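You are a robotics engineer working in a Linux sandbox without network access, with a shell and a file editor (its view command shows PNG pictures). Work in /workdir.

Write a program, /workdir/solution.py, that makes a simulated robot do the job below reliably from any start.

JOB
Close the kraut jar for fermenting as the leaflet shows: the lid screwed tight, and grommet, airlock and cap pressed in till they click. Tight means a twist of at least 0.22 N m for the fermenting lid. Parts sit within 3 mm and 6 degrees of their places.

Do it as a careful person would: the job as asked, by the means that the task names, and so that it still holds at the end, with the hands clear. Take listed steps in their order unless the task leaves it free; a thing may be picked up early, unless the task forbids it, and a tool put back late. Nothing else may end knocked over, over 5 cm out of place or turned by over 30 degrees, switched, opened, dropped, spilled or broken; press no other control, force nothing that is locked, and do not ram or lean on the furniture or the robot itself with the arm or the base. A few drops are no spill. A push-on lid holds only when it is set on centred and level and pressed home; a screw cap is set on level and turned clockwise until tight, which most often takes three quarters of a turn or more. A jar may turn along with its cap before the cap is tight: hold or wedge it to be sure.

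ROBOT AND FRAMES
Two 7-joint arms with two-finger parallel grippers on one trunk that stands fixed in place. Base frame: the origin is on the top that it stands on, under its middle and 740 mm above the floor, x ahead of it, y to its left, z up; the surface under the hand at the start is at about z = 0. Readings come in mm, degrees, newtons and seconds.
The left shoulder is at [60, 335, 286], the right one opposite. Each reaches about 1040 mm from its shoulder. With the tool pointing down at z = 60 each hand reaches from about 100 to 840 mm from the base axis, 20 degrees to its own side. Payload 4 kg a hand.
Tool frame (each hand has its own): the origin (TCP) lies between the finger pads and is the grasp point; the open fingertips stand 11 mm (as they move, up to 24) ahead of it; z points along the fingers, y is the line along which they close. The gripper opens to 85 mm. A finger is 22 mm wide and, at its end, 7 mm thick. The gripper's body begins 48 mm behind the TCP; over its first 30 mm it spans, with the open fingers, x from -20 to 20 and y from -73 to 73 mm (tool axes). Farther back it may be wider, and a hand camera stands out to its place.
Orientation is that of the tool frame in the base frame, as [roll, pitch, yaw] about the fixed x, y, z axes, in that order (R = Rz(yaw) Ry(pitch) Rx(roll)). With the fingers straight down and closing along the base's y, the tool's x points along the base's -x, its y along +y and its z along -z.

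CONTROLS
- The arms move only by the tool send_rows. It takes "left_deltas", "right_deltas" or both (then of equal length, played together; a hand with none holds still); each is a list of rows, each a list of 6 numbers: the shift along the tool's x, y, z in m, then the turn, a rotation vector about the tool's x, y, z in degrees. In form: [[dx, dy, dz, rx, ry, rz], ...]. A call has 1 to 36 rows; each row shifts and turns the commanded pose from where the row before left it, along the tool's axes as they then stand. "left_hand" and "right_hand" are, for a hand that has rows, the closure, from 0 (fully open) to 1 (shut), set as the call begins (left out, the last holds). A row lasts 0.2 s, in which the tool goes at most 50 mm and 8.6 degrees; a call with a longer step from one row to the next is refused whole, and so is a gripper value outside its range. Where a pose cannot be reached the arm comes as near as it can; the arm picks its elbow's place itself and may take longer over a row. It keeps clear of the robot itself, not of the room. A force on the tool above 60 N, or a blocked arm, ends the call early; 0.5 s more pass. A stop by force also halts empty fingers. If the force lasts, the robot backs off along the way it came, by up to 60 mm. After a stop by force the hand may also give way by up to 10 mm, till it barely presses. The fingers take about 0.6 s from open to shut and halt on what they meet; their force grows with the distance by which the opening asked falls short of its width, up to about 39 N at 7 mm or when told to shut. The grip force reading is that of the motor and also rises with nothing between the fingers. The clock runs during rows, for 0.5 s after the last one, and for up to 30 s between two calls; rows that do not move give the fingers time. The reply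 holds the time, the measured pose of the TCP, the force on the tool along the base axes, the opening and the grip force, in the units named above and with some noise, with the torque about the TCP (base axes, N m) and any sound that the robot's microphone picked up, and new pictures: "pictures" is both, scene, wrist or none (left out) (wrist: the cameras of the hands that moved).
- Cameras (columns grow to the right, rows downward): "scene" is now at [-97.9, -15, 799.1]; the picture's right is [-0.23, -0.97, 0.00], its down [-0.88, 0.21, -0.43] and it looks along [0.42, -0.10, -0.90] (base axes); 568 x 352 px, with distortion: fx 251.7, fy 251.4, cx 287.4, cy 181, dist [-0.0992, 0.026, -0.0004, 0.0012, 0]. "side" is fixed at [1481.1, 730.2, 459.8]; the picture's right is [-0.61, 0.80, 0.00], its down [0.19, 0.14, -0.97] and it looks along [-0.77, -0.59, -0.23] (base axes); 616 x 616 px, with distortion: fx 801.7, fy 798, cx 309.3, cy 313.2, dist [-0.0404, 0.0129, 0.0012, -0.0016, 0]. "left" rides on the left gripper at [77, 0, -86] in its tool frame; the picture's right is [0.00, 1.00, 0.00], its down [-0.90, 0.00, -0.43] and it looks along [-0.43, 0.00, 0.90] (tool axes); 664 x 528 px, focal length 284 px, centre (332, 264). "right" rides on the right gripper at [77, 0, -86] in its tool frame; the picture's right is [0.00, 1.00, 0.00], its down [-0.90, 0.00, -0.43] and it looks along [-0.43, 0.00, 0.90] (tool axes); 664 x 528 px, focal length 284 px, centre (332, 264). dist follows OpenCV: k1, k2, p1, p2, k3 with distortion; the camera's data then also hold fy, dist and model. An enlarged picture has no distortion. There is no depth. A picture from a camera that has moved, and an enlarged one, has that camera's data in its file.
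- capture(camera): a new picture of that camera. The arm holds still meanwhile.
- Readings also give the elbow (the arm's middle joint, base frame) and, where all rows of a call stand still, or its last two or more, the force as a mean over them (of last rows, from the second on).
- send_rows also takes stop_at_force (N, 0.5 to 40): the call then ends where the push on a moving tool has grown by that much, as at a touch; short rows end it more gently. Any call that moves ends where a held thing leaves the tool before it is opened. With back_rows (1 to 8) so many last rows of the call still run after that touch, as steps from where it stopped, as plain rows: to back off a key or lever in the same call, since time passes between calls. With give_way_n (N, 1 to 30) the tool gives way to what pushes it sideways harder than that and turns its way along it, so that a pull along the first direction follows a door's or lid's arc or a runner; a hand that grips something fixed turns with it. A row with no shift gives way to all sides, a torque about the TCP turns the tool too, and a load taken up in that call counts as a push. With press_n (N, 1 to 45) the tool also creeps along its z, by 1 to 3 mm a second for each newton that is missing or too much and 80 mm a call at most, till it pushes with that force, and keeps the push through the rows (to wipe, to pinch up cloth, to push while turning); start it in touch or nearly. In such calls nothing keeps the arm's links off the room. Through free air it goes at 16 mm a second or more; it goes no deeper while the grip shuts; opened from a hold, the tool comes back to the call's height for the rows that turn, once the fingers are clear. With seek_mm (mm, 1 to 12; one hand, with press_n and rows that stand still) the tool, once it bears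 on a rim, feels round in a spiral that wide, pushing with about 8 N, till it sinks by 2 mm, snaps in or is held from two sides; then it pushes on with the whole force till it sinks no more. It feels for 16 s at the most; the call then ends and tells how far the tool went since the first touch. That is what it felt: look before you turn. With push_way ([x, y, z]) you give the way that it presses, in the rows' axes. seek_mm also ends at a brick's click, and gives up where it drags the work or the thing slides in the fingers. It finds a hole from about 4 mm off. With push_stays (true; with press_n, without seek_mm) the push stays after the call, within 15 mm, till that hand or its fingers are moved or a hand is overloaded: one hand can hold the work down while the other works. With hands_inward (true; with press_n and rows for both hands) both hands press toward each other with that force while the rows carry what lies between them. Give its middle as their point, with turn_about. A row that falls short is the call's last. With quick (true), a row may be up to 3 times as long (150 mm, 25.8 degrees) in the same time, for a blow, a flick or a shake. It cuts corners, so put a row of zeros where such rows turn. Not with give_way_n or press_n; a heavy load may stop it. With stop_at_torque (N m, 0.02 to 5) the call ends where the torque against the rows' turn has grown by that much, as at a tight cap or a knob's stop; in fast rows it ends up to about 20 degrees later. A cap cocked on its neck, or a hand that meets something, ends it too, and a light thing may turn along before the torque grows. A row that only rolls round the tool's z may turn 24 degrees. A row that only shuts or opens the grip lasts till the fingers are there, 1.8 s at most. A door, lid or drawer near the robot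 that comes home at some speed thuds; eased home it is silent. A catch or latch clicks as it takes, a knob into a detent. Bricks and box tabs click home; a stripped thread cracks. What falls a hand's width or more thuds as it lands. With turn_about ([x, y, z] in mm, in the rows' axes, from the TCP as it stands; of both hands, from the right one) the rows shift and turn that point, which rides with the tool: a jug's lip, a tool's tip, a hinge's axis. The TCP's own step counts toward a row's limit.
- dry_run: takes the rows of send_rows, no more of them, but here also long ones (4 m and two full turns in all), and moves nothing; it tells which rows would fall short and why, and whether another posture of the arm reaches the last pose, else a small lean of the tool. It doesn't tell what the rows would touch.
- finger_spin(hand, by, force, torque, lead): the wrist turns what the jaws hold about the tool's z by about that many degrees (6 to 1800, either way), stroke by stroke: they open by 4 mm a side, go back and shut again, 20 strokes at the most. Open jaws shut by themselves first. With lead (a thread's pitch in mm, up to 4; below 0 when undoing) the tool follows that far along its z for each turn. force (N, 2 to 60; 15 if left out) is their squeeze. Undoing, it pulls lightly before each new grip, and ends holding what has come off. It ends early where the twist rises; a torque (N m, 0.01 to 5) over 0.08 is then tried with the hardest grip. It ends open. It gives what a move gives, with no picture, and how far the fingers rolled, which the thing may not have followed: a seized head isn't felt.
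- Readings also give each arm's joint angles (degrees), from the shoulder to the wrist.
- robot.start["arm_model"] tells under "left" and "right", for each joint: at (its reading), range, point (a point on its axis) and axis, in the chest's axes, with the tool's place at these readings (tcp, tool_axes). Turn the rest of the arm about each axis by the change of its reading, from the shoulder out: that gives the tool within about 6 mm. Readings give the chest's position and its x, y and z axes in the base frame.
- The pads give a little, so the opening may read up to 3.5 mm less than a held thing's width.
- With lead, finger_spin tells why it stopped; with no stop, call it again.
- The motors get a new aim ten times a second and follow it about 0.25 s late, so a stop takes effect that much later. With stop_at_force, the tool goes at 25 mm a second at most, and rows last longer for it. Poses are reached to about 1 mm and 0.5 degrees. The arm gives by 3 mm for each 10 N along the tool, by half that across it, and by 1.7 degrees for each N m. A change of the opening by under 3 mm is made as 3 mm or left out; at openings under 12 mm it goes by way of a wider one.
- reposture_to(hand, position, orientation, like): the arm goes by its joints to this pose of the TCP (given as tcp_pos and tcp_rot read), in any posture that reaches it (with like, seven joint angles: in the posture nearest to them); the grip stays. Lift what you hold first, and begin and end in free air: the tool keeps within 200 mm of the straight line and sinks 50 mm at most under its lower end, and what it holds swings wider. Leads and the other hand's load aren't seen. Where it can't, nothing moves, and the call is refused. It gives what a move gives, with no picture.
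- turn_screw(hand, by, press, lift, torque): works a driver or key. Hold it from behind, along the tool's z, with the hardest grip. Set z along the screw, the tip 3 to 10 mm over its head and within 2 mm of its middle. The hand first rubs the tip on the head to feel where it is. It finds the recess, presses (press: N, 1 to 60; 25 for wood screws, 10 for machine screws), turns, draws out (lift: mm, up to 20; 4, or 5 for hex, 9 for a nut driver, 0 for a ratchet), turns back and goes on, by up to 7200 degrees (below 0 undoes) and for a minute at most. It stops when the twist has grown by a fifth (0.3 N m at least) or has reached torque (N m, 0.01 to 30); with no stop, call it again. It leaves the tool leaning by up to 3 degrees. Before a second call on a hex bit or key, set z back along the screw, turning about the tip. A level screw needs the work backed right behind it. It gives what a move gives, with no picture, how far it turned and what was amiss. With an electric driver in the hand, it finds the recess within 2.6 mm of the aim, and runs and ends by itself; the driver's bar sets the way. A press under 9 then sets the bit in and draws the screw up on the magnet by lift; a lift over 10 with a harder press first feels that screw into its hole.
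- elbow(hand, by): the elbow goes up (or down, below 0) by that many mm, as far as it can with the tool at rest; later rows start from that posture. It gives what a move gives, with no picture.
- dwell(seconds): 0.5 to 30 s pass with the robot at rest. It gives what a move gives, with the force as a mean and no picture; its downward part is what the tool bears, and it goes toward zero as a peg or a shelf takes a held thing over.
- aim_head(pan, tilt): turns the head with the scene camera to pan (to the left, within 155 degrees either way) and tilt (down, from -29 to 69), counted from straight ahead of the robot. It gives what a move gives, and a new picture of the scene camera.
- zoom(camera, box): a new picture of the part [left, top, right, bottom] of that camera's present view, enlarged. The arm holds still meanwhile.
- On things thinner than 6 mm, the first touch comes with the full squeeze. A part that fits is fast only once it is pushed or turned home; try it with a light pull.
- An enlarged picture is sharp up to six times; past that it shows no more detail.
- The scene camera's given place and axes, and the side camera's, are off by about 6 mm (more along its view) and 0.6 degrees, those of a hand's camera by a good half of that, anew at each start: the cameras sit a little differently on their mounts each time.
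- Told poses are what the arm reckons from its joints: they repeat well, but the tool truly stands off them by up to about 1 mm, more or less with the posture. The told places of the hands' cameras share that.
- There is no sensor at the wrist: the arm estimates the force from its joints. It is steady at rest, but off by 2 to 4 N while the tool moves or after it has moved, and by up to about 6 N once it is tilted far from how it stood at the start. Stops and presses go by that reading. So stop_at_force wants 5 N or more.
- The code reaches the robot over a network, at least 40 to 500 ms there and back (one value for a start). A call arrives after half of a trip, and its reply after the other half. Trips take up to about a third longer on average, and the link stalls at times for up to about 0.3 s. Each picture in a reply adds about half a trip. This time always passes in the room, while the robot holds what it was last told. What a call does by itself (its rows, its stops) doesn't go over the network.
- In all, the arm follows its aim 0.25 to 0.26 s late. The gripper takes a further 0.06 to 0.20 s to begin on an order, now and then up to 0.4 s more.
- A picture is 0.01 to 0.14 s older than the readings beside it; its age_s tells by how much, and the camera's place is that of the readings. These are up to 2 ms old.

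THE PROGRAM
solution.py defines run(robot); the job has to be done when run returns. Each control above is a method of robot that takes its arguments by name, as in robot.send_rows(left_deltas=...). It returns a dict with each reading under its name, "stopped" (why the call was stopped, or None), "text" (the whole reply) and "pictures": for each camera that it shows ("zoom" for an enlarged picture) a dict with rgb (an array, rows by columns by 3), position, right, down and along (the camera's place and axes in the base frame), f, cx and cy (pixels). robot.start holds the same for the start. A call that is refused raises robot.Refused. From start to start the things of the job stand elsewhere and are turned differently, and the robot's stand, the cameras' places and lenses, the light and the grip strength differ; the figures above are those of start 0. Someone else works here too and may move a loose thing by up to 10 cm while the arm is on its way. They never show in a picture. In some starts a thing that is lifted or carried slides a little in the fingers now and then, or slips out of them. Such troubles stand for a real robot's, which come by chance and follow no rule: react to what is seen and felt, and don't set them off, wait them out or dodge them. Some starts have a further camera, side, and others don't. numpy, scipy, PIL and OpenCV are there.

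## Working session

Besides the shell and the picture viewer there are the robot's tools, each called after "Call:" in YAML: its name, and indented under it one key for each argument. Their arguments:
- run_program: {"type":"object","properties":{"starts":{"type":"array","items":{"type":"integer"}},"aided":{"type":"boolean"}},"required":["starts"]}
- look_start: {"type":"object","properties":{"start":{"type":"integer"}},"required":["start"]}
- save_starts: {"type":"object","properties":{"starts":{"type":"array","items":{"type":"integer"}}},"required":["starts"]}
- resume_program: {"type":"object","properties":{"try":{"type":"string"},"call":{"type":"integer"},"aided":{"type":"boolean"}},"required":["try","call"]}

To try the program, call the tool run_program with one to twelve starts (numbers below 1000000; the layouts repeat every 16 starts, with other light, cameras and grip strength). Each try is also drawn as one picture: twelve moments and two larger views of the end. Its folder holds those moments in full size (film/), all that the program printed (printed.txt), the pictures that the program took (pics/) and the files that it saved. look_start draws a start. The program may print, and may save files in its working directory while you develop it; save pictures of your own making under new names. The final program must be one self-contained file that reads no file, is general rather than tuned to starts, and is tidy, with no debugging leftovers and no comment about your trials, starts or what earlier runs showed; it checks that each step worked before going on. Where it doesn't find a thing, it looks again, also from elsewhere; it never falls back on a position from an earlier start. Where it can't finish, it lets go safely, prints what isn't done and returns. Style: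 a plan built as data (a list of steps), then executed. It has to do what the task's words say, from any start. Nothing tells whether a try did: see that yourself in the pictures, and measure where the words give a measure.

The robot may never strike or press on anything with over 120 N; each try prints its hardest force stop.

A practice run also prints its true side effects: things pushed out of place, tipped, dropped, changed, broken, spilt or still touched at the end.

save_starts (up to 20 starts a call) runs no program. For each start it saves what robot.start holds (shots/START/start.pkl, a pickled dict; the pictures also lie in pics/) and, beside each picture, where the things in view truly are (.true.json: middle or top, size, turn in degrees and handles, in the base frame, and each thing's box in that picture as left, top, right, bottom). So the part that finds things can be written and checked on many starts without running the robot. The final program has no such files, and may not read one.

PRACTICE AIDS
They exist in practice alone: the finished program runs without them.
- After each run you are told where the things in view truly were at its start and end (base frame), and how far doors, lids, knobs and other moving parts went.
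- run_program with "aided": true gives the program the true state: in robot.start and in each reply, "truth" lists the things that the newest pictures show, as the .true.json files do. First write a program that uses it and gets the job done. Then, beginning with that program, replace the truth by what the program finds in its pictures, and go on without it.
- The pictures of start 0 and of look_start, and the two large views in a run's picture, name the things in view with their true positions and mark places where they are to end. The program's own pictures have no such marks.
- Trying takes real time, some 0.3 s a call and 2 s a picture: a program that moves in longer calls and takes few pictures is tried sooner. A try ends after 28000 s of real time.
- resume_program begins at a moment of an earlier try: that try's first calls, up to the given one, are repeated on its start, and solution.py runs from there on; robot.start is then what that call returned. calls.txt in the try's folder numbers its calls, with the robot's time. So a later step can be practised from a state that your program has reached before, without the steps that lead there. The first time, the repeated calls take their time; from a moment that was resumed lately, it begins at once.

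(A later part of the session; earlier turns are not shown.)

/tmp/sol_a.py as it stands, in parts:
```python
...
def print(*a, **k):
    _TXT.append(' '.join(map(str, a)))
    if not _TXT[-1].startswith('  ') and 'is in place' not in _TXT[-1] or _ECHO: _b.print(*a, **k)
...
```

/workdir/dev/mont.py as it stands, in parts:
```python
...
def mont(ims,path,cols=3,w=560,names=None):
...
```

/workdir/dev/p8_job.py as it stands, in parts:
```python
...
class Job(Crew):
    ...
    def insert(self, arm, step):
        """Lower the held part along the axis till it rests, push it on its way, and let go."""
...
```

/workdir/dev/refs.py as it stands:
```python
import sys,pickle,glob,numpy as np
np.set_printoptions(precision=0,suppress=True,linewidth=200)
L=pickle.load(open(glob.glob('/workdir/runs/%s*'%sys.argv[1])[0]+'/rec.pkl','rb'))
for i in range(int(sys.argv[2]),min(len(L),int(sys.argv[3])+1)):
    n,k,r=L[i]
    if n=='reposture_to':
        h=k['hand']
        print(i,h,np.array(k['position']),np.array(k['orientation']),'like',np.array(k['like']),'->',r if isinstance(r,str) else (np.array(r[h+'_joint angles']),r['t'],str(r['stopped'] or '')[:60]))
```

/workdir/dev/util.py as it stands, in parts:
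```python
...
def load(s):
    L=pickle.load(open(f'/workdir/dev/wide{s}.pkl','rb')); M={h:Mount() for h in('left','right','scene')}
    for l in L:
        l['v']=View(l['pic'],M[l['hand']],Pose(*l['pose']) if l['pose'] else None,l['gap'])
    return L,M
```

Call:
run_program:
  starts: [100,101,105,107,108,109,110,111]

```text
start 100: the program ran to its end; ended at 63 s after 16 calls; force stops 0; side effects: none; picture: runs/035_start100/film.png
truly, at the start (base frame, mm): stemmed press plate middle [537.0, 110.0, 20.0], turned -8.0 degrees; stoneware weight middle [622.0, 31.0, 13.0], turned 27.0 degrees; lip seal middle [630.0, -179.0, 6.0], turned -48.0 degrees; airlock bell middle [426.0, 138.0, 16.0], turned 64.0 degrees; fermenting lid middle [802.0, -106.0, 19.0], turned 118.0 degrees; rubber grommet middle [320.0, -18.0, 10.0], turned 119.0 degrees; airlock cup middle [384.0, -180.0, 19.0], turned -20.0 degrees; airlock cap middle [151.0, -4.0, 7.0], turned 41.0 degrees; square kraut jar middle [438.0, -60.0, 68.0], turned 180.0 degrees; airlock block middle [278.0, -110.0, 12.0], turned 180.0 degrees; fermenting jar leaflet middle [660.0, -374.0, 133.0], turned -179.0 degrees
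truly, at the end (base frame, mm): stemmed press plate middle [537.0, 110.0, 20.0], turned -8.0 degrees; stoneware weight middle [622.0, 31.0, 13.0], turned 27.0 degrees; lip seal middle [630.0, -179.0, 6.0], turned -48.0 degrees; airlock bell middle [426.0, 138.0, 16.0], turned 64.0 degrees; fermenting lid middle [802.0, -106.0, 19.0], turned 118.0 degrees; rubber grommet middle [320.0, -18.0, 10.0], turned 119.0 degrees; airlock cup middle [384.0, -180.0, 19.0], turned -20.0 degrees; airlock cap middle [151.0, -4.0, 7.0], turned 41.0 degrees; airlock block middle [278.0, -110.0, 12.0], turned 180.0 degrees; square kraut jar middle [438.0, -60.0, 68.0], turned 180.0 degrees
the left arm has no clear way
not done: plate, weight, plate, seal, plate, lid, grommet, cup, bell, cap
calls 17 robot t 62.8 cpu 1 heard []

start 101: the program ran to its end; ended at 767 s after 364 calls; force stops 0; side effects: none; picture: runs/035_start101/film.png
truly, at the start (base frame, mm): stemmed press plate middle [316.0, 97.0, 20.0], turned -103.0 degrees; stoneware weight middle [493.0, 101.0, 13.0], turned 75.0 degrees; lip seal middle [599.0, 67.0, 6.0], turned -40.0 degrees; airlock bell middle [412.0, 110.0, 16.0], turned 94.0 degrees; fermenting lid middle [450.0, -139.0, 19.0], turned 45.0 degrees; rubber grommet middle [180.0, -247.0, 10.0], turned -168.0 degrees; airlock cup middle [194.0, -179.0, 19.0], turned 163.0 degrees; airlock cap middle [151.0, -39.0, 7.0], turned -82.0 degrees; square kraut jar middle [438.0, -10.0, 68.0], turned 180.0 degrees; fermenting jar leaflet middle [641.0, -329.0, 133.0], turned 180.0 degrees; airlock block middle [263.0, -88.0, 12.0], turned 162.0 degrees
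truly, at the end (base frame, mm): stemmed press plate middle [439.0, -11.0, 105.0], turned -91.0 degrees; stoneware weight middle [439.0, -12.0, 102.0], turned 104.0 degrees; lip seal middle [438.0, -10.0, 132.0], turned -55.0 degrees; airlock bell middle [439.0, -9.0, 201.0], turned 83.0 degrees; fermenting lid middle [438.0, -10.0, 141.0], turned -91.0 degrees; rubber grommet middle [438.0, -10.0, 160.0], turned -140.0 degrees; airlock cup middle [438.0, -10.0, 185.0], turned -112.0 degrees; airlock cap middle [438.0, -10.0, 217.0], turned -47.0 degrees; airlock block middle [263.0, -88.0, 12.0], turned 162.0 degrees
the jar is closed
calls 365 robot t 767.1 cpu 73 heard [(220, 'snap'), (283, 'snap'), (355, 'snap')]

start 105: the program ran to its end; ended at 606 s after 261 calls; force stops 0; side effects: none; picture: runs/035_start105/film.png
truly, at the start (base frame, mm): stemmed press plate middle [632.0, 79.0, 20.0], turned 158.0 degrees; stoneware weight middle [712.0, -92.0, 13.0], turned -164.0 degrees; lip seal middle [604.0, -54.0, 6.0], turned -88.0 degrees; airlock bell middle [238.0, -182.0, 16.0], turned 145.0 degrees; fermenting lid middle [840.0, -4.0, 19.0], turned -99.0 degrees; rubber grommet middle [519.0, -78.0, 10.0], turned 151.0 degrees; airlock cup middle [221.0, 39.0, 19.0], turned 109.0 degrees; airlock cap middle [219.0, -250.0, 7.0], turned -19.0 degrees; square kraut jar middle [438.0, -10.0, 68.0], turned 180.0 degrees; fermenting jar leaflet middle [636.0, -306.0, 133.0], turned 175.0 degrees; airlock block middle [278.0, -60.0, 12.0], turned 180.0 degrees
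truly, at the end (base frame, mm): stemmed press plate middle [438.0, -10.0, 105.0], turned 138.0 degrees; stoneware weight middle [438.0, -10.0, 102.0], turned -138.0 degrees; lip seal middle [438.0, -10.0, 134.0], turned -104.0 degrees; airlock bell middle [238.0, -182.0, 16.0], turned 145.0 degrees; fermenting lid middle [438.0, -10.0, 145.0], turned 143.0 degrees; rubber grommet middle [519.0, -78.0, 10.0], turned 151.0 degrees; airlock cup middle [221.0, 39.0, 19.0], turned 109.0 degrees; airlock cap middle [219.0, -250.0, 7.0], turned -19.0 degrees; airlock block middle [278.0, -60.0, 12.0], turned 180.0 degrees
weight: it is no longer where it was
the lid does not go home
not done: lid, grommet, cup, bell, cap
calls 262 robot t 606.1 cpu 67 heard []

start 107: the program ran to its end; ended at 680 s after 343 calls; force stops 0; side effects: none; picture: runs/035_start107/film.png
truly, at the start (base frame, mm): stemmed press plate middle [695.0, -134.0, 20.0], turned 90.0 degrees; stoneware weight middle [689.0, 34.0, 13.0], turned 22.0 degrees; lip seal middle [481.0, -123.0, 6.0], turned 91.0 degrees; airlock bell middle [596.0, 96.0, 16.0], turned 51.0 degrees; fermenting lid middle [747.0, 169.0, 19.0], turned -163.0 degrees; rubber grommet middle [383.0, 204.0, 10.0], turned 141.0 degrees; airlock cup middle [180.0, -26.0, 19.0], turned 136.0 degrees; airlock cap middle [314.0, -146.0, 7.0], turned 98.0 degrees; square kraut jar middle [438.0, -10.0, 68.0], turned 180.0 degrees; airlock block middle [278.0, -60.0, 12.0], turned 180.0 degrees; fermenting jar leaflet middle [676.0, -335.0, 133.0], turned 179.0 degrees
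truly, at the end (base frame, mm): stemmed press plate middle [438.0, -10.0, 105.0], turned 106.0 degrees; stoneware weight middle [438.0, -10.0, 102.0], turned 6.0 degrees; lip seal middle [438.0, -10.0, 132.0], turned 78.0 degrees; airlock bell middle [439.0, -11.0, 201.0], turned 30.0 degrees; fermenting lid middle [438.0, -10.0, 141.0], turned -17.0 degrees; rubber grommet middle [438.0, -10.0, 160.0], turned 121.0 degrees; airlock cup middle [438.0, -10.0, 185.0], turned -162.0 degrees; airlock cap middle [438.0, -10.0, 217.0], turned 60.0 degrees
the jar is closed
calls 344 robot t 680.3 cpu 68 heard [(211, 'snap'), (263, 'snap'), (334, 'snap')]

start 108: the program ran to its end; ended at 934 s after 385 calls; force stops 0; side effects: none; picture: runs/035_start108/film.png
truly, at the start (base frame, mm): stemmed press plate middle [495.0, 187.0, 20.0], turned -19.0 degrees; stoneware weight middle [678.0, 12.0, 13.0], turned 11.0 degrees; lip seal middle [454.0, -146.0, 6.0], turned -91.0 degrees; airlock bell middle [246.0, 190.0, 16.0], turned -154.0 degrees; fermenting lid middle [705.0, -109.0, 19.0], turned -46.0 degrees; rubber grommet middle [548.0, 109.0, 10.0], turned 31.0 degrees; airlock cup middle [574.0, 41.0, 19.0], turned 120.0 degrees; airlock cap middle [331.0, 75.0, 7.0], turned -90.0 degrees; square kraut jar middle [438.0, -10.0, 68.0], turned 180.0 degrees; airlock block middle [278.0, -60.0, 12.0], turned 180.0 degrees
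truly, at the end (base frame, mm): stemmed press plate middle [438.0, -10.0, 105.0], turned -33.0 degrees; stoneware weight middle [438.0, -10.0, 102.0], turned 31.0 degrees; lip seal middle [438.0, -11.0, 132.0], turned -75.0 degrees; airlock bell middle [440.0, -9.0, 201.0], turned 176.0 degrees; fermenting lid middle [438.0, -10.0, 141.0], turned 97.0 degrees; rubber grommet middle [438.0, -10.0, 160.0], turned 16.0 degrees; airlock cup middle [438.0, -10.0, 185.0], turned -86.0 degrees; airlock cap middle [438.0, -10.0, 217.0], turned -119.0 degrees
plate: the fingers shut to 0 mm and not on the plate
plate: it is no longer where it was
weight: the weight left the fingers
the jar is closed
calls 386 robot t 934.1 cpu 87 heard [(255, 'snap'), (303, 'snap'), (376, 'snap')]

start 109: the program ran to its end; ended at 761 s after 365 calls; force stops 0; side effects: none; picture: runs/035_start109/film.png
truly, at the start (base frame, mm): stemmed press plate middle [666.0, 54.0, 20.0], turned 161.0 degrees; stoneware weight middle [503.0, 92.0, 13.0], turned 45.0 degrees; lip seal middle [576.0, -128.0, 6.0], turned 11.0 degrees; airlock bell middle [216.0, -130.0, 16.0], turned -98.0 degrees; fermenting lid middle [737.0, -148.0, 19.0], turned -112.0 degrees; rubber grommet middle [404.0, -137.0, 10.0], turned -148.0 degrees; airlock cup middle [304.0, 40.0, 19.0], turned -174.0 degrees; airlock cap middle [244.0, 175.0, 7.0], turned 25.0 degrees; square kraut jar middle [438.0, -10.0, 68.0], turned 180.0 degrees; fermenting jar leaflet middle [661.0, -338.0, 133.0], turned 179.0 degrees; airlock block middle [278.0, -60.0, 12.0], turned 180.0 degrees
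truly, at the end (base frame, mm): stemmed press plate middle [438.0, -9.0, 105.0], turned 147.0 degrees; stoneware weight middle [438.0, -10.0, 102.0], turned 44.0 degrees; lip seal middle [438.0, -9.0, 132.0], turned 25.0 degrees; airlock bell middle [436.0, -8.0, 201.0], turned -60.0 degrees; fermenting lid middle [438.0, -10.0, 141.0], turned 92.0 degrees; rubber grommet middle [438.0, -10.0, 160.0], turned -133.0 degrees; airlock cup middle [438.0, -10.0, 185.0], turned 148.0 degrees; airlock cap middle [438.0, -10.0, 217.0], turned -4.0 degrees; airlock block middle [278.0, -60.0, 12.0], turned 180.0 degrees
the jar is closed
calls 366 robot t 761.2 cpu 75 heard [(228, 'snap'), (282, 'snap'), (356, 'snap')]

start 110: the program ran to its end; ended at 882 s after 347 calls; force stops 0; side effects: none; picture: runs/035_start110/film.png
truly, at the start (base frame, mm): stemmed press plate middle [620.0, -36.0, 20.0], turned 2.0 degrees; stoneware weight middle [304.0, 61.0, 13.0], turned 65.0 degrees; lip seal middle [565.0, 182.0, 6.0], turned 5.0 degrees; airlock bell middle [198.0, -37.0, 16.0], turned 165.0 degrees; fermenting lid middle [787.0, -192.0, 19.0], turned 149.0 degrees; rubber grommet middle [367.0, -142.0, 10.0], turned -101.0 degrees; airlock cup middle [458.0, 74.0, 19.0], turned 142.0 degrees; airlock cap middle [91.0, -73.0, 7.0], turned 170.0 degrees; square kraut jar middle [388.0, -60.0, 68.0], turned 180.0 degrees; fermenting jar leaflet middle [550.0, -376.0, 133.0], turned -180.0 degrees; airlock block middle [228.0, -110.0, 12.0], turned 180.0 degrees
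truly, at the end (base frame, mm): stemmed press plate middle [388.0, -59.0, 105.0], turned 16.0 degrees; stoneware weight middle [388.0, -59.0, 102.0], turned 30.0 degrees; lip seal middle [388.0, -61.0, 132.0], turned 1.0 degrees; airlock bell middle [198.0, -37.0, 16.0], turned 165.0 degrees; fermenting lid middle [388.0, -60.0, 141.0], turned -9.0 degrees; rubber grommet middle [367.0, -142.0, 10.0], turned -101.0 degrees; airlock cup middle [458.0, 74.0, 19.0], turned 142.0 degrees; airlock cap middle [91.0, -73.0, 7.0], turned 170.0 degrees; airlock block middle [228.0, -110.0, 12.0], turned 180.0 degrees; square kraut jar middle [388.0, -60.0, 68.0], turned 179.0 degrees
seal: the fingers shut to 0 mm and not on the seal
seal: it is no longer where it was
grommet: there is no way to take the grommet
Traceback (most recent call last):
  File "solution.py", line 1895, in run
    try: _run(rec)
         ~~~~^^^^^
  File "solution.py", line 1829, in run
    while left and job.carry_out(left[0]):
                   ~~~~~~~~~~~~~^^^^^^^^^
  File "solution.py", line 1502, in carry_out
    if self.advance(step):
       ~~~~~~~~~~~~^^^^^^
  File "solution.py", line 1514, in advance
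    self.search(part, self.last_seen.get(part, room.where[JAR].p))
    ~~~~~~~~~~~^^^^^^^^^^^^^^^^^^^^^^^^^^^^^^^^^^^^^^^^^^^^^^^^^^^
  File "solution.py", line 1386, in search
    views = [arm.look() for arm in self.tour(place + UP * 290, 3)]
             ~~~~~~~~^^
  File "solution.py", line 968, in look
    picture = self.link.call("capture", camera=self.side)["pictures"][self.side]
              ~~~~~~~~~~~~~~^^^^^^^^^^^^^^^^^^^^^^^^^^^^^
  File "solution.py", line 843, in call
    reply = getattr(self.robot, control)(**arguments)
  File "solution.py", line 1857, in f
    if len(s.log) > _CAP or (name == 'capture' and sum(l[0] == 'capture' for l in s.log) > _PICS): raise RuntimeError('dev cap')
                                                                                                   ^^^^^^^^^^^^^^^^^^^^^^^^^^^^^
RuntimeError: dev cap
calls 348 robot t 882.1 cpu 95 heard []

start 111: the program ran to its end; ended at 725 s after 360 calls; force stops 0; side effects: none; picture: runs/035_start111/film.png
truly, at the start (base frame, mm): stemmed press plate middle [274.0, 81.0, 20.0], turned -86.0 degrees; stoneware weight middle [460.0, 66.0, 13.0], turned 168.0 degrees; lip seal middle [568.0, -48.0, 6.0], turned -157.0 degrees; airlock bell middle [344.0, 27.0, 16.0], turned -165.0 degrees; fermenting lid middle [639.0, 99.0, 19.0], turned -28.0 degrees; rubber grommet middle [279.0, -287.0, 10.0], turned 126.0 degrees; airlock cup middle [182.0, 11.0, 19.0], turned 163.0 degrees; airlock cap middle [349.0, -214.0, 7.0], turned -102.0 degrees; square kraut jar middle [388.0, -60.0, 68.0], turned 180.0 degrees; airlock block middle [228.0, -110.0, 12.0], turned 180.0 degrees; fermenting jar leaflet middle [704.0, -371.0, 133.0], turned -178.0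 degrees
truly, at the end (base frame, mm): stemmed press plate middle [388.0, -62.0, 105.0], turned -117.0 degrees; stoneware weight middle [388.0, -63.0, 102.0], turned 150.0 degrees; lip seal middle [388.0, -60.0, 132.0], turned -144.0 degrees; airlock bell middle [389.0, -60.0, 201.0], turned 164.0 degrees; fermenting lid middle [388.0, -60.0, 141.0], turned 115.0 degrees; rubber grommet middle [388.0, -60.0, 160.0], turned 137.0 degrees; airlock cup middle [388.0, -60.0, 185.0], turned 160.0 degrees; airlock cap middle [388.0, -60.0, 217.0], turned -87.0 degrees; square kraut jar middle [388.0, -60.0, 68.0], turned 180.0 degrees; airlock block middle [228.0, -110.0, 12.0], turned 180.0 degrees
weight: the fingers shut to 0 mm and not on the weight
weight: it is no longer where it was
the jar is closed
calls 361 robot t 724.6 cpu 84 heard [(232, 'snap'), (285, 'snap'), (351, 'snap')]
```

```bash
cd /workdir; grep -l "leant\|hardest press" runs/035_*/*.txt; python - <<'EOF'
import pickle,glob
for f in sorted(glob.glob('/workdir/runs/035_*/rec.pkl')):
    L=pickle.load(open(f,'rb'))
    print(f[-17:-8],'leant',[i for i,l in enumerate(L) if isinstance(l[2],dict) and ('leant' in l[2].get('text','') or 'hardest' in l[2].get('text',''))],'refused',[i for i,l in enumerate(L) if isinstance(l[2],str)])
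EOF
cat runs/035_start100/trace.txt; python dev/refs.py 035_start100 0 17 2>&1 | tail -20; grep -n "seal\|lid\|#1[0-9][0-9] .*press\|spin" runs/035_start105/trace.txt | cut -c1-220
```

```text
_start100 leant [] refused []
_start101 leant [] refused []
_start105 leant [] refused []
_start107 leant [] refused []
_start108 leant [] refused []
_start109 leant [] refused []
_start110 leant [] refused []
_start111 leant [] refused []
the left arm has no clear way
not done: plate, weight, plate, seal, plate, lid, grommet, cup, bell, cap1 right [ 501. -168.  400.] [180.  -0.  20.] like [20. 22. -0. 62. -0. 96. -0.] -> (array([20., 22., -0., 62.,  0., 96.,  0.]), 9.4, '')
2 right [ 301. -286.  400.] [-180.    0.   10.] like [10. -9. -0. 98. -0. 92. -0.] -> (array([ 13., -10.,   2.,  98.,   0.,  92.,  -0.]), 12.1, '')
4 left [501. 168. 400.] [180.  -0. -20.] like [20. 22.  0. 62. -0. 96.  0.] -> (array([20., 22.,  0., 62., -0., 96.,  0.]), 21.2, '')
5 left [301. 286. 400.] [180.  -0. -10.] like [10. -9.  0. 98. -0. 92.  0.] -> (array([ 10., -10.,   0.,  98.,  -0.,  91.,   0.]), 23.9, '')
8 right [445. -77. 380.] [-180.   -0. -102.] like [  33.   20.   -0.   68.   -0.   92. -135.] -> (array([  34.,   20.,    2.,   68.,   -1.,   92., -134.]), 34.6, '')
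10 right [445. -77. 380.] [-180.   -0.  -12.] like [ 33.  20.  -0.  68.  -0.  92. -45.] -> (array([ 32.,  20.,  -1.,  68.,   1.,  92., -45.]), 41.1, '')
12 right [445. -77. 380.] [-180.   -0.   78.] like [33. 20. -0. 68.  0. 92. 45.] -> (array([33., 20., -1., 68.,  0., 92., 45.]), 47.6, '')
14 right [445. -77. 380.] [-180.   -0.  168.] like [ 33.  20.  -0.  68.   0.  92. 135.] -> (array([ 34.,  20.,   1.,  68.,  -0.,  92., 135.]), 54.1, '')
16 right [ 301. -286.  400.] [-180.    0.   10.] like [10. -9. -0. 98. -0. 92. -0.] -> (array([10., -9.,  0., 98., -0., 92.,  0.]), 62.8, '')
3:  #44 t128 stock lid [839.2  -5.3  19. ] 0
4:  #44 t128 stock seal [601.7 -61.4   5.8] 0
16:  #56 t183 in hand plate 0.82 slid [-0.1 -0.7  0.5] tipped [0.4 0.2 0. ] gap 12.0
17:  #59 t186 in hand plate 0.80 slid [ 0.  -0.  -0.1] tipped [-0.5 -0.2  0. ] gap 12.0
28:  #96 t272 in hand weight 0.97 slid [ 0.3 -0.2  1.3] tipped [0.2 0.3 0. ] gap 42.9
30:  #101 t277 in hand weight 0.96 slid [-0.3 -0.7 -0.3] tipped [-0.2 -0.1  0. ] gap 42.9
36:  #126 t321 plan seal right cost 1 lean 0 open 29 [30. 50. -0. 66.  0. 64.  0.]
37:  #130 t329 measure right seal 0.91 [603. -56.   0.] tilt 0.0 change [1.2 6.5 0. ]
38:  #130 t329 plan seal right cost 0 lean 0 open 29 [30. 50. -0. 65.  0. 65. -0.]
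39:  #133 t332 measure right seal 0.92 [602.8 -55.9   0. ] tilt 0.0 change [-0.2  0.   0. ]
40:  #136 t339 grip seal 10.4 45.9 [584.6 -25.1  27.4] [ 0.4 35.6 27.3]
41:  #140 t344 in hand seal 0.84 slid [-2.3 -0.6  0.7] tipped [-0.1 -0.4  1. ] gap 10.4
42:  #143 t346 in hand seal 0.85 slid [-0.1 -0.1  0.4] tipped [0.1 0.  0.1] gap 10.4
44:  #152 t360 inspect seal 0.86 [439.   -9.  130.6] tilt 6.6 from jar [1.  1.6]
46:     #157 send_rows press 9 [439.4, -9.0, 160.6] F [0.3, 2.7, 5.0] gap 67.6   
47:     #158 send_rows press 18 [435.6, -11.1, 152.6] F [-3.9, -2.4, 17.0] gap 70.7   
48:     #159 send_rows press 27 [434.2, -11.6, 151.3] F [-6.9, -5.2, 30.0] gap 72.0   
49:     #160 send_rows press 16.2 [435.2, -11.5, 152.3] F [-4.6, -3.6, 18.2] gap 71.2   
50:     #161 send_rows press 6 [435.8, -11.2, 154.2] F [-3.9, -2.6, 8.1] gap 69.7   
52:  #168 t385 inspect seal 0.91 [438.2 -10.6 128. ] tilt 3.0 from jar [ 0.1 -0.1]
53:the seal is in place
56:  #173 t393 plan lid right cost 32 lean 30 open 64 [20. 58. -0. 55. -8. 38. 15.]
57:  #177 t401 measure right lid 0.72 [839.3  -4.8   0. ] tilt 0.0 change [0.  1.6 0. ]
58:  #180 t408 grip lid 46.0 45.5 [836.2  -6.7  47.8] [-20.7  -0.1  43.3]
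59:  #182 t410 in hand lid 0.95 slid [-0.5 -1.3  1.1] tipped [ 0.5 -0.1  0.9] gap 46.0
60:  #185 t416 in hand lid 0.95 slid [0.7 0.1 0.9] tipped [ 0.1  0.  -0. ] gap 46.0
62:  #190 t425 plan lid left cost 22 lean 15 open 64 [ 33.  20.   0. 123.  -1.  51.  -2.]
63:  #194 t436 measure left lid 0.85 [249.1 202.5   0. ] tilt 0.0 change [-0.7  0.3  0. ]
64:  #197 t443 grip lid 46.3 46.1 [250.3 202.   46.4] [10.9  0.1 45.1]
65:  #202 t450 in hand lid 0.89 slid [-0.5 -0.4  0.3] tipped [-0.2  0.1 -0.2] gap 46.3
66:  #204 t452 measure left seal 0.84 [438.1  -9.  127.7] tilt 2.5 change [ 0.  -0.6 -0.4]
67:  #207 t454 in hand lid 0.90 slid [ 0.3 -0.3  0.2] tipped [-0.   0.  -0.1] gap 46.3
69:  #216 t470 inspect lid 0.88 [438.3  -8.6 127.4] tilt 0.1 from jar [ 0.4 -0.2]
70:     #220 finger_spin [437.7, -10.3, 171.9] F [-1.6, 1.5, -1.8] gap 68.4  164.0 the twist at the wrist rose to the torque asked for
71:  #227 t509 inspect lid 0.83 [437.8  -8.3 125. ] tilt 0.1 from jar [-0.1  0.1]
72:     #231 finger_spin [437.7, -8.7, 171.0] F [-1.5, 0.6, -0.9] gap 68.1  21.0 the twist at the wrist rose to the torque asked for
73:  #238 t538 inspect lid 0.87 [437.9  -8.4 125. ] tilt 0.1 from jar [-0.1  0. ]
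74:     #242 finger_spin [437.3, -8.8, 170.2] F [-0.9, 1.1, -1.4] gap 68.1  2.0 the twist at the wrist rose to the torque asked for
75:  #249 t570 inspect lid 0.85 [437.8  -8.4 124.9] tilt 0.1 from jar [-0.1 -0. ]
76:     #253 finger_spin [437.4, -8.6, 170.4] F [-2.3, 0.7, -1.0] gap 68.1  2.0 the twist at the wrist rose to the torque asked for
77:  #260 t601 inspect lid 0.86 [437.8  -8.5 124.9] tilt 0.2 from jar [-0.1 -0.1]
78:the lid does not go home
79:not done: lid, grommet, cup, bell, cap
```

```bash
cd /workdir; for r in runs/035_start1{01,07,08,09,10,11} ; do echo $r; awk '/inspect seal/{c++} c==1||(c==2&&/inspect seal/){print} c==2{exit}' $r/trace.txt | cut -c1-130; done; ls runs/035_start105/pics | head -60 | tr '\n' ' '
```

```text
runs/035_start101
  #121 t299 inspect seal 0.90 [438.   -8.6 132.1] tilt 0.1 from jar [ 0.4 -0.1]
     #125 send_rows [438.6, -9.3, 160.3] F [0.7, 0.5, 1.2] gap 67.2   stopped in row 9 (left hand): the force on the tool changed 
     #126 send_rows press 9 [437.5, -8.5, 159.9] F [0.3, 0.7, 8.7] gap 67.5   
     #127 send_rows press 18 [437.2, -8.0, 154.4] F [-0.9, 0.7, 15.9] gap 68.3   
     #128 send_rows press 27 [436.7, -7.6, 153.6] F [-2.0, 1.4, 28.1] gap 69.9   
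     #129 send_rows press 16.2 [436.9, -7.9, 154.0] F [-0.5, 0.3, 17.0] gap 68.9   
     #130 send_rows press 6 [437.5, -8.3, 155.0] F [0.3, -0.5, 5.5] gap 67.5   
     #131 send_rows [437.7, -7.4, 195.1] F [-1.4, 0.4, -2.3] gap 67.2   stopped in row 2 (left hand): the held thing left the tool
  #137 t325 inspect seal 0.90 [437.9  -8.4 126. ] tilt 0.3 from jar [0.2 0. ]
runs/035_start107
  #120 t280 inspect seal 0.70 [438.4  -9.4 133.2] tilt 1.7 from jar [0.4 0.5]
     #124 send_rows [439.4, -8.4, 162.2] F [-0.1, -0.1, 4.7] gap 57.6   stopped in row 9 (right hand): the force on the tool chang
     #125 send_rows press 9 [438.3, -9.6, 159.6] F [2.7, 0.2, 9.2] gap 68.0   
     #126 send_rows press 18 [437.5, -10.3, 154.2] F [1.1, -0.2, 15.4] gap 69.2   
     #127 send_rows press 27 [437.0, -11.3, 154.1] F [-2.2, -2.4, 28.6] gap 69.2   
     #128 send_rows press 16.2 [437.1, -11.5, 156.3] F [0.7, 0.6, -1.2] gap 67.2   stopped in row 5 (right hand): the held thing l
     #129 send_rows press 6 [436.7, -11.9, 154.9] F [1.0, 0.2, 6.0] gap 67.7   
  #135 t304 inspect seal 0.71 [438.4  -9.5 126.1] tilt 1.2 from jar [0.4 0.5]
runs/035_start108
  #162 t443 inspect seal 0.77 [439.4 -10.3 134.5] tilt 0.5 from jar [ 0.7 -0.3]
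     #166 send_rows [439.3, -9.8, 158.1] F [-1.1, 0.1, 2.9] gap 67.2   stopped in row 9 (right hand): the force on the tool change
     #167 send_rows press 9 [439.4, -10.0, 156.7] F [-0.5, 0.9, 8.4] gap 67.6   
     #168 send_rows press 18 [438.6, -10.4, 154.1] F [-1.6, 0.4, 19.6] gap 68.9   
     #169 send_rows press 27 [438.5, -10.5, 153.9] F [-2.1, 0.0, 27.7] gap 69.3   
     #170 send_rows press 16.2 [438.9, -10.3, 154.3] F [-0.8, 1.0, 17.5] gap 68.0   
     #171 send_rows press 6 [439.2, -10.1, 154.6] F [0.1, 1.6, 6.1] gap 67.2   
     #172 send_rows [438.4, -11.0, 195.5] F [-0.9, 0.3, -1.2] gap 66.8   stopped in row 2 (right hand): the held thing left the to
  #178 t474 inspect seal 0.80 [438.8 -10.6 127.3] tilt 0.4 from jar [ 0.1 -0.6]
runs/035_start109
  #134 t320 inspect seal 0.93 [438.3  -8.9 132.7] tilt 0.3 from jar [-0.3  0.6]
     #138 send_rows [439.0, -8.3, 160.9] F [-1.0, -1.1, 1.6] gap 67.2   stopped in row 9 (right hand): the force on the tool chang
     #139 send_rows press 9 [438.4, -8.8, 160.5] F [-1.2, -1.0, 8.8] gap 68.0   
     #140 send_rows press 18 [437.8, -9.4, 154.8] F [0.5, -0.9, 15.3] gap 68.8   
     #141 send_rows press 27 [437.6, -10.2, 153.6] F [-0.1, -1.5, 27.2] gap 70.8   
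     #142 send_rows press 16.2 [438.0, -9.7, 154.4] F [-0.3, -0.4, 16.5] gap 69.2   
     #143 send_rows press 6 [438.1, -9.0, 155.0] F [0.7, 0.2, 6.4] gap 67.7   
     #144 send_rows [437.5, -10.0, 195.2] F [-0.8, 0.2, 0.3] gap 67.2   stopped in row 2 (right hand): the held thing left the too
  #150 t346 inspect seal 0.90 [438.4  -8.9 126.2] tilt 0.3 from jar [-0.2  0.6]
runs/035_start110
  #154 t355 inspect seal 0.84 [390.1 -59.8 133.4] tilt 0.5 from jar [ 0.5 -0. ]
     #158 send_rows [390.5, -60.0, 160.8] F [0.4, 0.2, 1.6] gap 67.2   stopped in row 8 (left hand): the force on the tool changed
     #159 send_rows press 9 [390.1, -59.8, 160.5] F [1.0, 0.6, 9.8] gap 67.6   
     #160 send_rows press 18 [390.1, -59.8, 158.0] F [0.9, 0.5, 16.6] gap 68.5   
     #161 send_rows press 27 [389.0, -59.2, 154.2] F [1.7, -1.8, 26.3] gap 69.2   
     #162 send_rows press 36 [388.8, -59.1, 154.0] F [0.9, -0.3, 36.8] gap 69.6   
     #163 send_rows press 21.599999999999998 [389.2, -59.3, 154.5] F [2.7, -2.5, 21.5] gap 68.5   
     #164 send_rows press 6 [387.4, -58.6, 156.1] F [3.6, -0.6, -0.8] gap 66.8   stopped in row 4 (left hand): the held thing left
  #171 t381 inspect seal 0.83 [390.  -60.1 126.5] tilt 0.6 from jar [ 0.4 -0.3]
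runs/035_start111
  #143 t325 inspect seal 0.89 [386.9 -59.2 131.9] tilt 1.1 from jar [-0.1  0.2]
     #148 send_rows press 9 [387.5, -59.0, 155.8] F [-1.4, -1.0, 8.9] gap 68.0   
     #149 send_rows press 18 [387.1, -59.4, 155.3] F [-1.2, -1.5, 19.8] gap 68.0   
     #150 send_rows press 27 [386.8, -59.5, 154.8] F [-2.1, -2.0, 29.1] gap 69.1   
     #151 send_rows press 16.2 [387.2, -59.3, 155.3] F [0.3, -0.7, 15.8] gap 67.7   
     #152 send_rows press 6 [387.3, -59.2, 155.5] F [0.9, -0.4, 6.1] gap 67.1   
     #153 send_rows [386.7, -59.1, 199.7] F [0.2, 1.2, -2.0] gap 66.1   stopped in row 2 (right hand): the held thing left the too
  #159 t349 inspect seal 0.86 [387.2 -59.  126.3] tilt 0.7 from jar [0.1 0.4]
000_left.json 000_left.png 000_right.json 000_right.png 000_scene.json 000_scene.png 000_side.json 000_side.png 004_right.json 004_right.png 008_left.json 008_left.png 009_scene.json 009_scene.png 012_right.json 012_right.png 015_right.json 015_right.png 018_right.json 018_right.png 021_right.json 021_right.png 027_left.json 027_left.png 030_left.json 030_left.png 033_left.json 033_left.png 036_left.json 036_left.png 038_left.json 038_left.png 039_zoom.json 039_zoom.png 042_left.json 042_left.png 043_zoom.json 043_zoom.png 046_left.json 046_left.png 047_zoom.json 047_zoom.png 052_right.json 052_right.png 053_zoom.json 053_zoom.png 056_right.json 056_right.png 057_zoom.json 057_zoom.png 060_right.json 060_right.png 061_zoom.json 061_zoom.png 067_zoom.json 067_zoom.png 075_zoom.json 075_zoom.png 078_zoom.json 078_zoom.png 
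```

```bash
cd /workdir; sed -n 43,56p runs/035_start105/trace.txt | cut -c1-200; cat dev/mont.py; cat dev/calls.py
```

```text
     #145 send_rows [415.1, 15.5, 162.4] F [-0.3, -2.4, 0.9] gap 10.4   stopped in row 7 (right hand): the force on the tool changed by as much as was asked; the 
  #152 t360 inspect seal 0.86 [439.   -9.  130.6] tilt 6.6 from jar [1.  1.6]
     #156 send_rows [439.7, -8.7, 162.9] F [-1.3, 1.5, 3.8] gap 67.1   stopped in row 7 (right hand): the force on the tool changed by as much as was asked; the 
     #157 send_rows press 9 [439.4, -9.0, 160.6] F [0.3, 2.7, 5.0] gap 67.6   
     #158 send_rows press 18 [435.6, -11.1, 152.6] F [-3.9, -2.4, 17.0] gap 70.7   
     #159 send_rows press 27 [434.2, -11.6, 151.3] F [-6.9, -5.2, 30.0] gap 72.0   
     #160 send_rows press 16.2 [435.2, -11.5, 152.3] F [-4.6, -3.6, 18.2] gap 71.2   
     #161 send_rows press 6 [435.8, -11.2, 154.2] F [-3.9, -2.6, 8.1] gap 69.7   
     #162 send_rows [440.9, -8.1, 199.2] F [1.4, -0.7, -0.2] gap 67.1   stopped in row 2 (right hand): the held thing left the tool; the commanded pose is now the
  #168 t385 inspect seal 0.91 [438.2 -10.6 128. ] tilt 3.0 from jar [ 0.1 -0.1]
the seal is in place
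  #173 t393 inspect plate 0.77 [437.8 -10.5  84.6] tilt 0.0 from jar [-0.3  0. ]
the plate is in place
  #173 t393 plan lid right cost 32 lean 30 open 64 [20. 58. -0. 55. -8. 38. 15.]
import cv2,numpy as np
def mont(ims,path,cols=3,w=560,names=None):
    h=int(w*528/664); out=[]
    for k,i in enumerate(ims):
        s=min(w/i.shape[1],h/i.shape[0]); j=cv2.resize(np.ascontiguousarray(i),None,fx=s,fy=s,interpolation=cv2.INTER_AREA); c=np.zeros((h,w,3),np.uint8); c[:j.shape[0],:j.shape[1]]=j[:h,:w]
        if names: cv2.putText(c,str(names[k]),(4,16),0,.5,(0,255,255),1)
        out.append(c)
    while len(out)%cols: out.append(np.zeros_like(out[0]))
    cv2.imwrite(path,np.vstack([np.hstack(out[r:r+cols]) for r in range(0,len(out),cols)])[...,::-1])
import sys,pickle,glob,numpy as np
from scipy.spatial.transform import Rotation as Ro
np.set_printoptions(precision=2,suppress=True,linewidth=200)
L=pickle.load(open(glob.glob('/workdir/runs/%s*'%sys.argv[1])[0]+'/rec.pkl','rb'))
for i in range(int(sys.argv[2]),int(sys.argv[3])+1):
    n,k,r=L[i]
    if isinstance(r,str) or n in('zoom','capture'): print(i,n,r if isinstance(r,str) else ''); continue
    h=k.get('hand') or ('left' if 'left_deltas' in k or k.get('camera')=='left' else 'right')
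    R=Ro.from_euler('xyz',r[h+'_tcp_rot'],degrees=True).as_matrix(); rows=k.get(h+'_deltas')
    print(i,n[:5],h[0],r['t'],r[h+'_tcp_pos'],'x',R[:,0],'z',R[:,2],'F',r[h+'_wrist_force'],'T',r[h+'_ft_torque'],'gap',r[h+'_finger_gap'],rows and len(rows),{a:b for a,b in k.items() if a in('press_n','stop_at_force',h+'_hand')},r.get('heard') or '',str(r.get('stopped') or '')[:60])
```

```bash
cd /workdir; python dev/calls.py 035_start105 152 162 | cut -c1-230; ls runs/035_start105/pics | grep png | tr '\n' ' ' | cut -c400-900; python - <<'EOF'
import glob,cv2,sys
sys.path.insert(0,'/workdir/dev')
from mont import mont
f=[x for x in sorted(glob.glob('/workdir/runs/035_start105/pics/*zoom.png')) if 150<int(x.split('/')[-1][:3])<190]
print([x.split('/')[-1] for x in f])
mont([cv2.imread(x)[...,::-1] for x in f[:6]],'/tmp/m.png',3,520,[x.split('/')[-1] for x in f])
EOF
```

```text
152 zoom 
153 repos r 361.5 [439.0, -9.4, 200.3] x [-0.5   0.87 -0.  ] z [ 0.  0. -1.] F [-1.2, 1.3, 0.4] T [-0.26, -0.19, -0.09] gap 85.3 None {}  
154 send_ r 362.6 [438.9, -9.5, 200.0] x [-0.5   0.87 -0.  ] z [ 0.  0. -1.] F [-1.0, 1.4, 0.4] T [-0.25, -0.16, -0.08] gap 67.1 1 {'right_hand': 0.21176470588235297}  
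155 send_ r 364.6 [439.2, -9.0, 169.0] x [-0.5   0.87 -0.  ] z [ 0.  0. -1.] F [-1.0, 1.3, 0.7] T [-0.2, -0.23, 0.06] gap 67.1 7 {'stop_at_force': 8}  
156 send_ r 366.8 [439.7, -8.7, 162.9] x [-0.5   0.87 -0.  ] z [ 0.  0. -1.] F [-1.3, 1.5, 3.8] T [-0.39, -0.15, 0.02] gap 67.1 9 {'stop_at_force': 8}  stopped in row 7 (right hand): the force on the tool changed
157 send_ r 368.4 [439.4, -9.0, 160.6] x [-0.5   0.87  0.  ] z [ 0.01  0.01 -1.  ] F [0.3, 2.7, 5.0] T [-0.19, -0.27, 0.03] gap 67.6 5 {'press_n': 9}  
158 send_ r 370.1 [435.6, -11.1, 152.6] x [-0.5   0.87  0.  ] z [ 0.03  0.02 -1.  ] F [-3.9, -2.4, 17.0] T [0.24, -0.24, 0.2] gap 70.7 5 {'press_n': 18}  
159 send_ r 371.7 [434.2, -11.6, 151.3] x [-0.5   0.87  0.  ] z [ 0.03  0.02 -1.  ] F [-6.9, -5.2, 30.0] T [0.34, -0.6, 0.07] gap 72.0 5 {'press_n': 27}  
160 send_ r 373.4 [435.2, -11.5, 152.3] x [-0.5   0.87  0.  ] z [ 0.03  0.02 -1.  ] F [-4.6, -3.6, 18.2] T [0.37, -0.75, 0.07] gap 71.2 5 {'press_n': 16.2}  
161 send_ r 375.0 [435.8, -11.2, 154.2] x [-0.5   0.87 -0.  ] z [ 0.01  0.01 -1.  ] F [-3.9, -2.6, 8.1] T [0.18, -0.37, 0.09] gap 69.7 5 {'press_n': 6}  
162 send_ r 376.2 [440.9, -8.1, 199.2] x [-0.5   0.87 -0.  ] z [ 0. -0. -1.] F [1.4, -0.7, -0.2] T [0.11, 0.05, -0.06] gap 67.1 2 {}  stopped in row 2 (right hand): the held thing left the tool;
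g 087_zoom.png 089_zoom.png 095_zoom.png 098_right.png 101_right.png 103_right.png 106_zoom.png 108_zoom.png 110_zoom.png 114_zoom.png 122_zoom.png 124_zoom.png 127_zoom.png 134_zoom.png 137_zoom.png 140_zoom.png 142_zoom.png 152_zoom.png 154_zoom.png 159_zoom.png 162_zoom.png 170_zoom.png 173_zoom.png 180_zoom.png 182_zoom.png 197_zoom.png 200_zoom.png 203_zoom.png 205_zoom.png 209_zoom.png 215_zoom.png 218_zoom.png 228_zoom.png 236_zoom.png 238_zoom.png 241_zoom.png 249_zoom.png 251_zoom.png 26
['152_zoom.png', '154_zoom.png', '159_zoom.png', '162_zoom.png', '170_zoom.png', '173_zoom.png', '180_zoom.png', '182_zoom.png']
```

View /tmp/m.png

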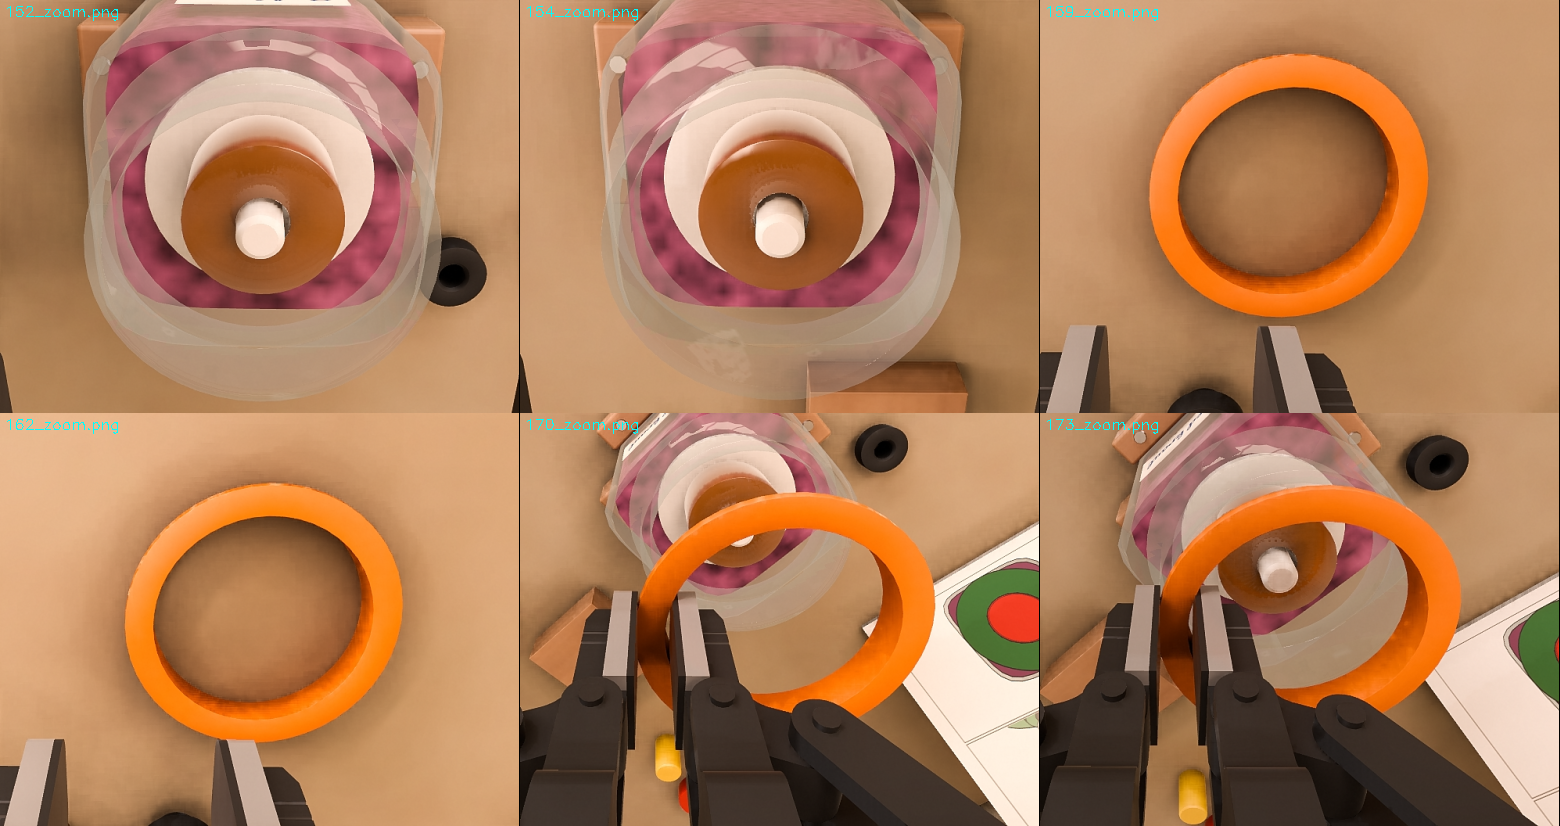

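```bash
cd /workdir; cat > dev/pics.py <<'EOF'
import glob,cv2,sys
sys.path.insert(0,'/workdir/dev')
from mont import mont
d=glob.glob('/workdir/runs/%s*'%sys.argv[1])[0]
f=[x for n in sys.argv[2:] for x in sorted(glob.glob(d+'/pics/%03d_*.png'%int(n)))]
mont([cv2.imread(x)[...,::-1] for x in f],'/tmp/m.png',2 if len(f) in(2,4) else 3,480,[x.split('/')[-1] for x in f])
EOF
python dev/pics.py 035_start105 180 182 197 200
```

```text
(no output)
```

View /tmp/m.png

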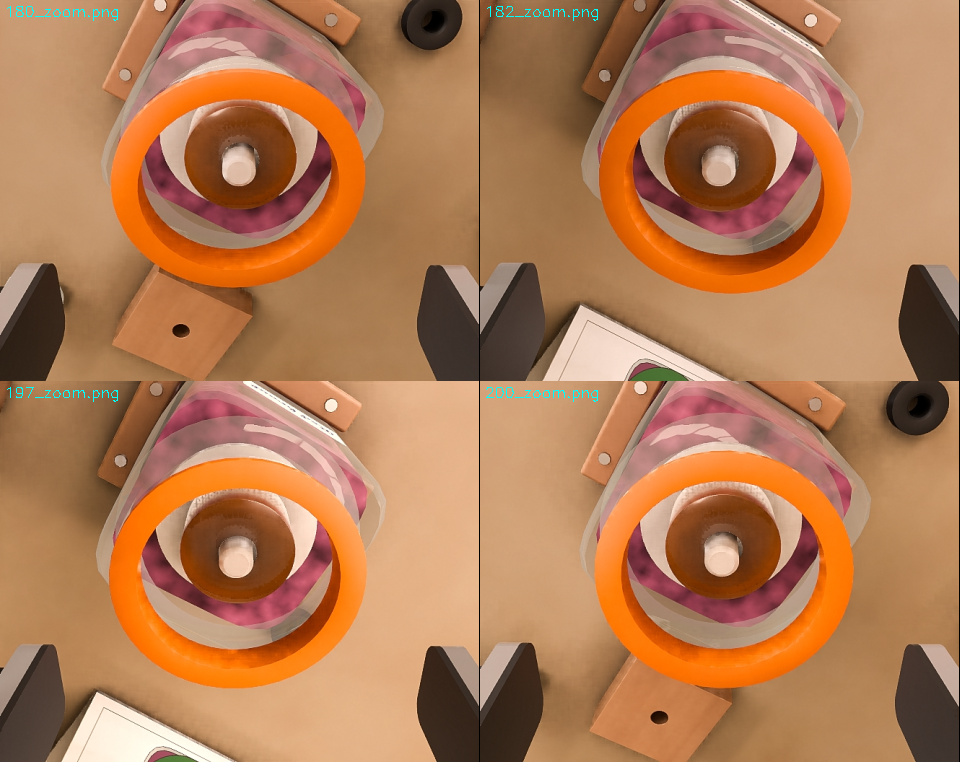

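```bash
cd /workdir; head -12 runs/035_start110/trace.txt | cut -c1-250; grep -n "grommet" runs/035_start110/trace.txt | head; grep -h "inspect" runs/035_*/trace.txt | awk '{print $4,$5,$(NF-7),$(NF-6),$(NF-5),$(NF-4)}' | grep -v "plate\|seal" | sort | awk '{a[$1]=a[$1]" | "$2" "$3" "$4" "$5} END{for(k in a) print k,a[k]}' | sed 's/tilt//g; s/from//g' | cut -c1-700
```

```text
  #44 t128 stock jar [389.  -59.9  42.5] 0
  #44 t128 stock leaflet [ 549.4 -280.5  132.5] 180
  #44 t128 stock lid [ 788.2 -193.2   19. ] 0
  #44 t128 stock seal [567.6 181.5   5.8] 0
  #44 t128 stock cap [ 92.9 -73.9   6.5] 0
  #44 t128 stock bell [200.  -37.8  16. ] 0
  #44 t128 stock plate [621.9 -35.5  20. ] 0
  #44 t128 stock cup [459.7  74.9  19. ] 28
  #44 t128 stock grommet [ 367.9 -140.8   10. ] 0
  #44 t128 stock block [ 229.2 -109.2   12. ] 0
  #44 t128 stock weight [304.3  60.9  13. ] 0
  #44 t128 offsets [('right', array([-0.6, -0.1,  0. ]), array([-4.2, -0.2, -2.6, -0.3,  0.1, -0.4])), ('left', array([0.6, 0.1, 0. ]), array([-0.4, -3.6, -3.6, -0.1,  0.3,  0. ]))]
9:  #44 t128 stock grommet [ 367.9 -140.8   10. ] 0
68:grommet: there is no way to take the grommet
69:  #225 t543 make sure grommet [ 367.  -141.3   10. ] False
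70:  #243 t595 make sure grommet [ 364.9 -141.9   10. ] False
71:  #250 t610 make sure grommet [439.2 -90.6  14. ] False
72:  #263 t643 make sure grommet [ 369.6 -142.3   14. ] False
73:  #281 t696 make sure grommet [351.5  -2.9  14. ] False
74:  #289 t717 make sure grommet [334.7 -82.4  10. ] False
75:  #307 t773 make sure grommet [ 365.4 -143.5   10. ] False
76:  #314 t789 make sure grommet [441.3 -90.4  10. ] False
bell  | 0.84 -58.4 184.5]  | 0.86 -8.7 185.9]  | 0.91 185.2]  0.3 | 0.91  0.1  | 0.93 185. ] 
cap  | 0.79 -10.2 209.6]  | 0.82 -10.3 210.9]  | 0.88 211.3]  0.4 | 0.89 210.2]  0.1 | 0.90 -9.3 211.2]  | 0.91 -9.6 210.2]  | 0.91 211.3]  0.6 | 0.91 212.2]  0.6 | 0.92 210.2]  0.8 | 0.92 211. ] 
weight  | 0.86 87.9]  0.5 | 0.87 -10.5 87.4]  | 0.88 88.8]  0.0 | 0.89 -4.5 88.3]  | 0.90 -59.9 88.6]  | 0.90 88.7]  0.2 | 0.91 -12.3 88.2] 
lid  | 0.81 -58.8 121.5]  | 0.82 128.5]  0.3 | 0.83 -10.5 122.4]  | 0.83 -58.4 127.6]  | 0.83 -59.3 127.9]  | 0.83 125. ]  | 0.84 -59.8 121.6]  | 0.85 -8.4 121.5]  | 0.85 124.9]  0.1 | 0.86 -8.5 124.9]  | 0.86 -9.1 121.9]  | 0.86 127.4]  0.3 | 0.87 ]  0.1 | 0.88 -8.2 127.2]  | 0.88 127.4]  0.1 | 0.90 -9.7 121.7]  | 0.90 -9.7 127.7] 
cup  | 0.83 152.1]  0.4 | 0.86 -8.4 151.8]  | 0.86 -8.6 150.6]  | 0.88 -10.2 151.8]  | 0.89 152. ]  | 0.89 153.]  0.1 | 0.90 150.7]  0.3 | 0.90  0.4  | 0.91 -9.8 150.8]  | 0.91 ]  0.2
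grommet  | 0.69 150.1]  1.1 | 0.87 149.9]  1.0 | 0.88 150.8]  1.1 | 0.88 151.5]  0.9 | 0.89 -10.1 150.7]  | 0.89 151.8]  1.0 | 0.90 -9.5 149.9]  | 0.90 149.7]  1.1 | 0.90 150.5]  1.0 | 0.91 -9.9 150.8] 
```

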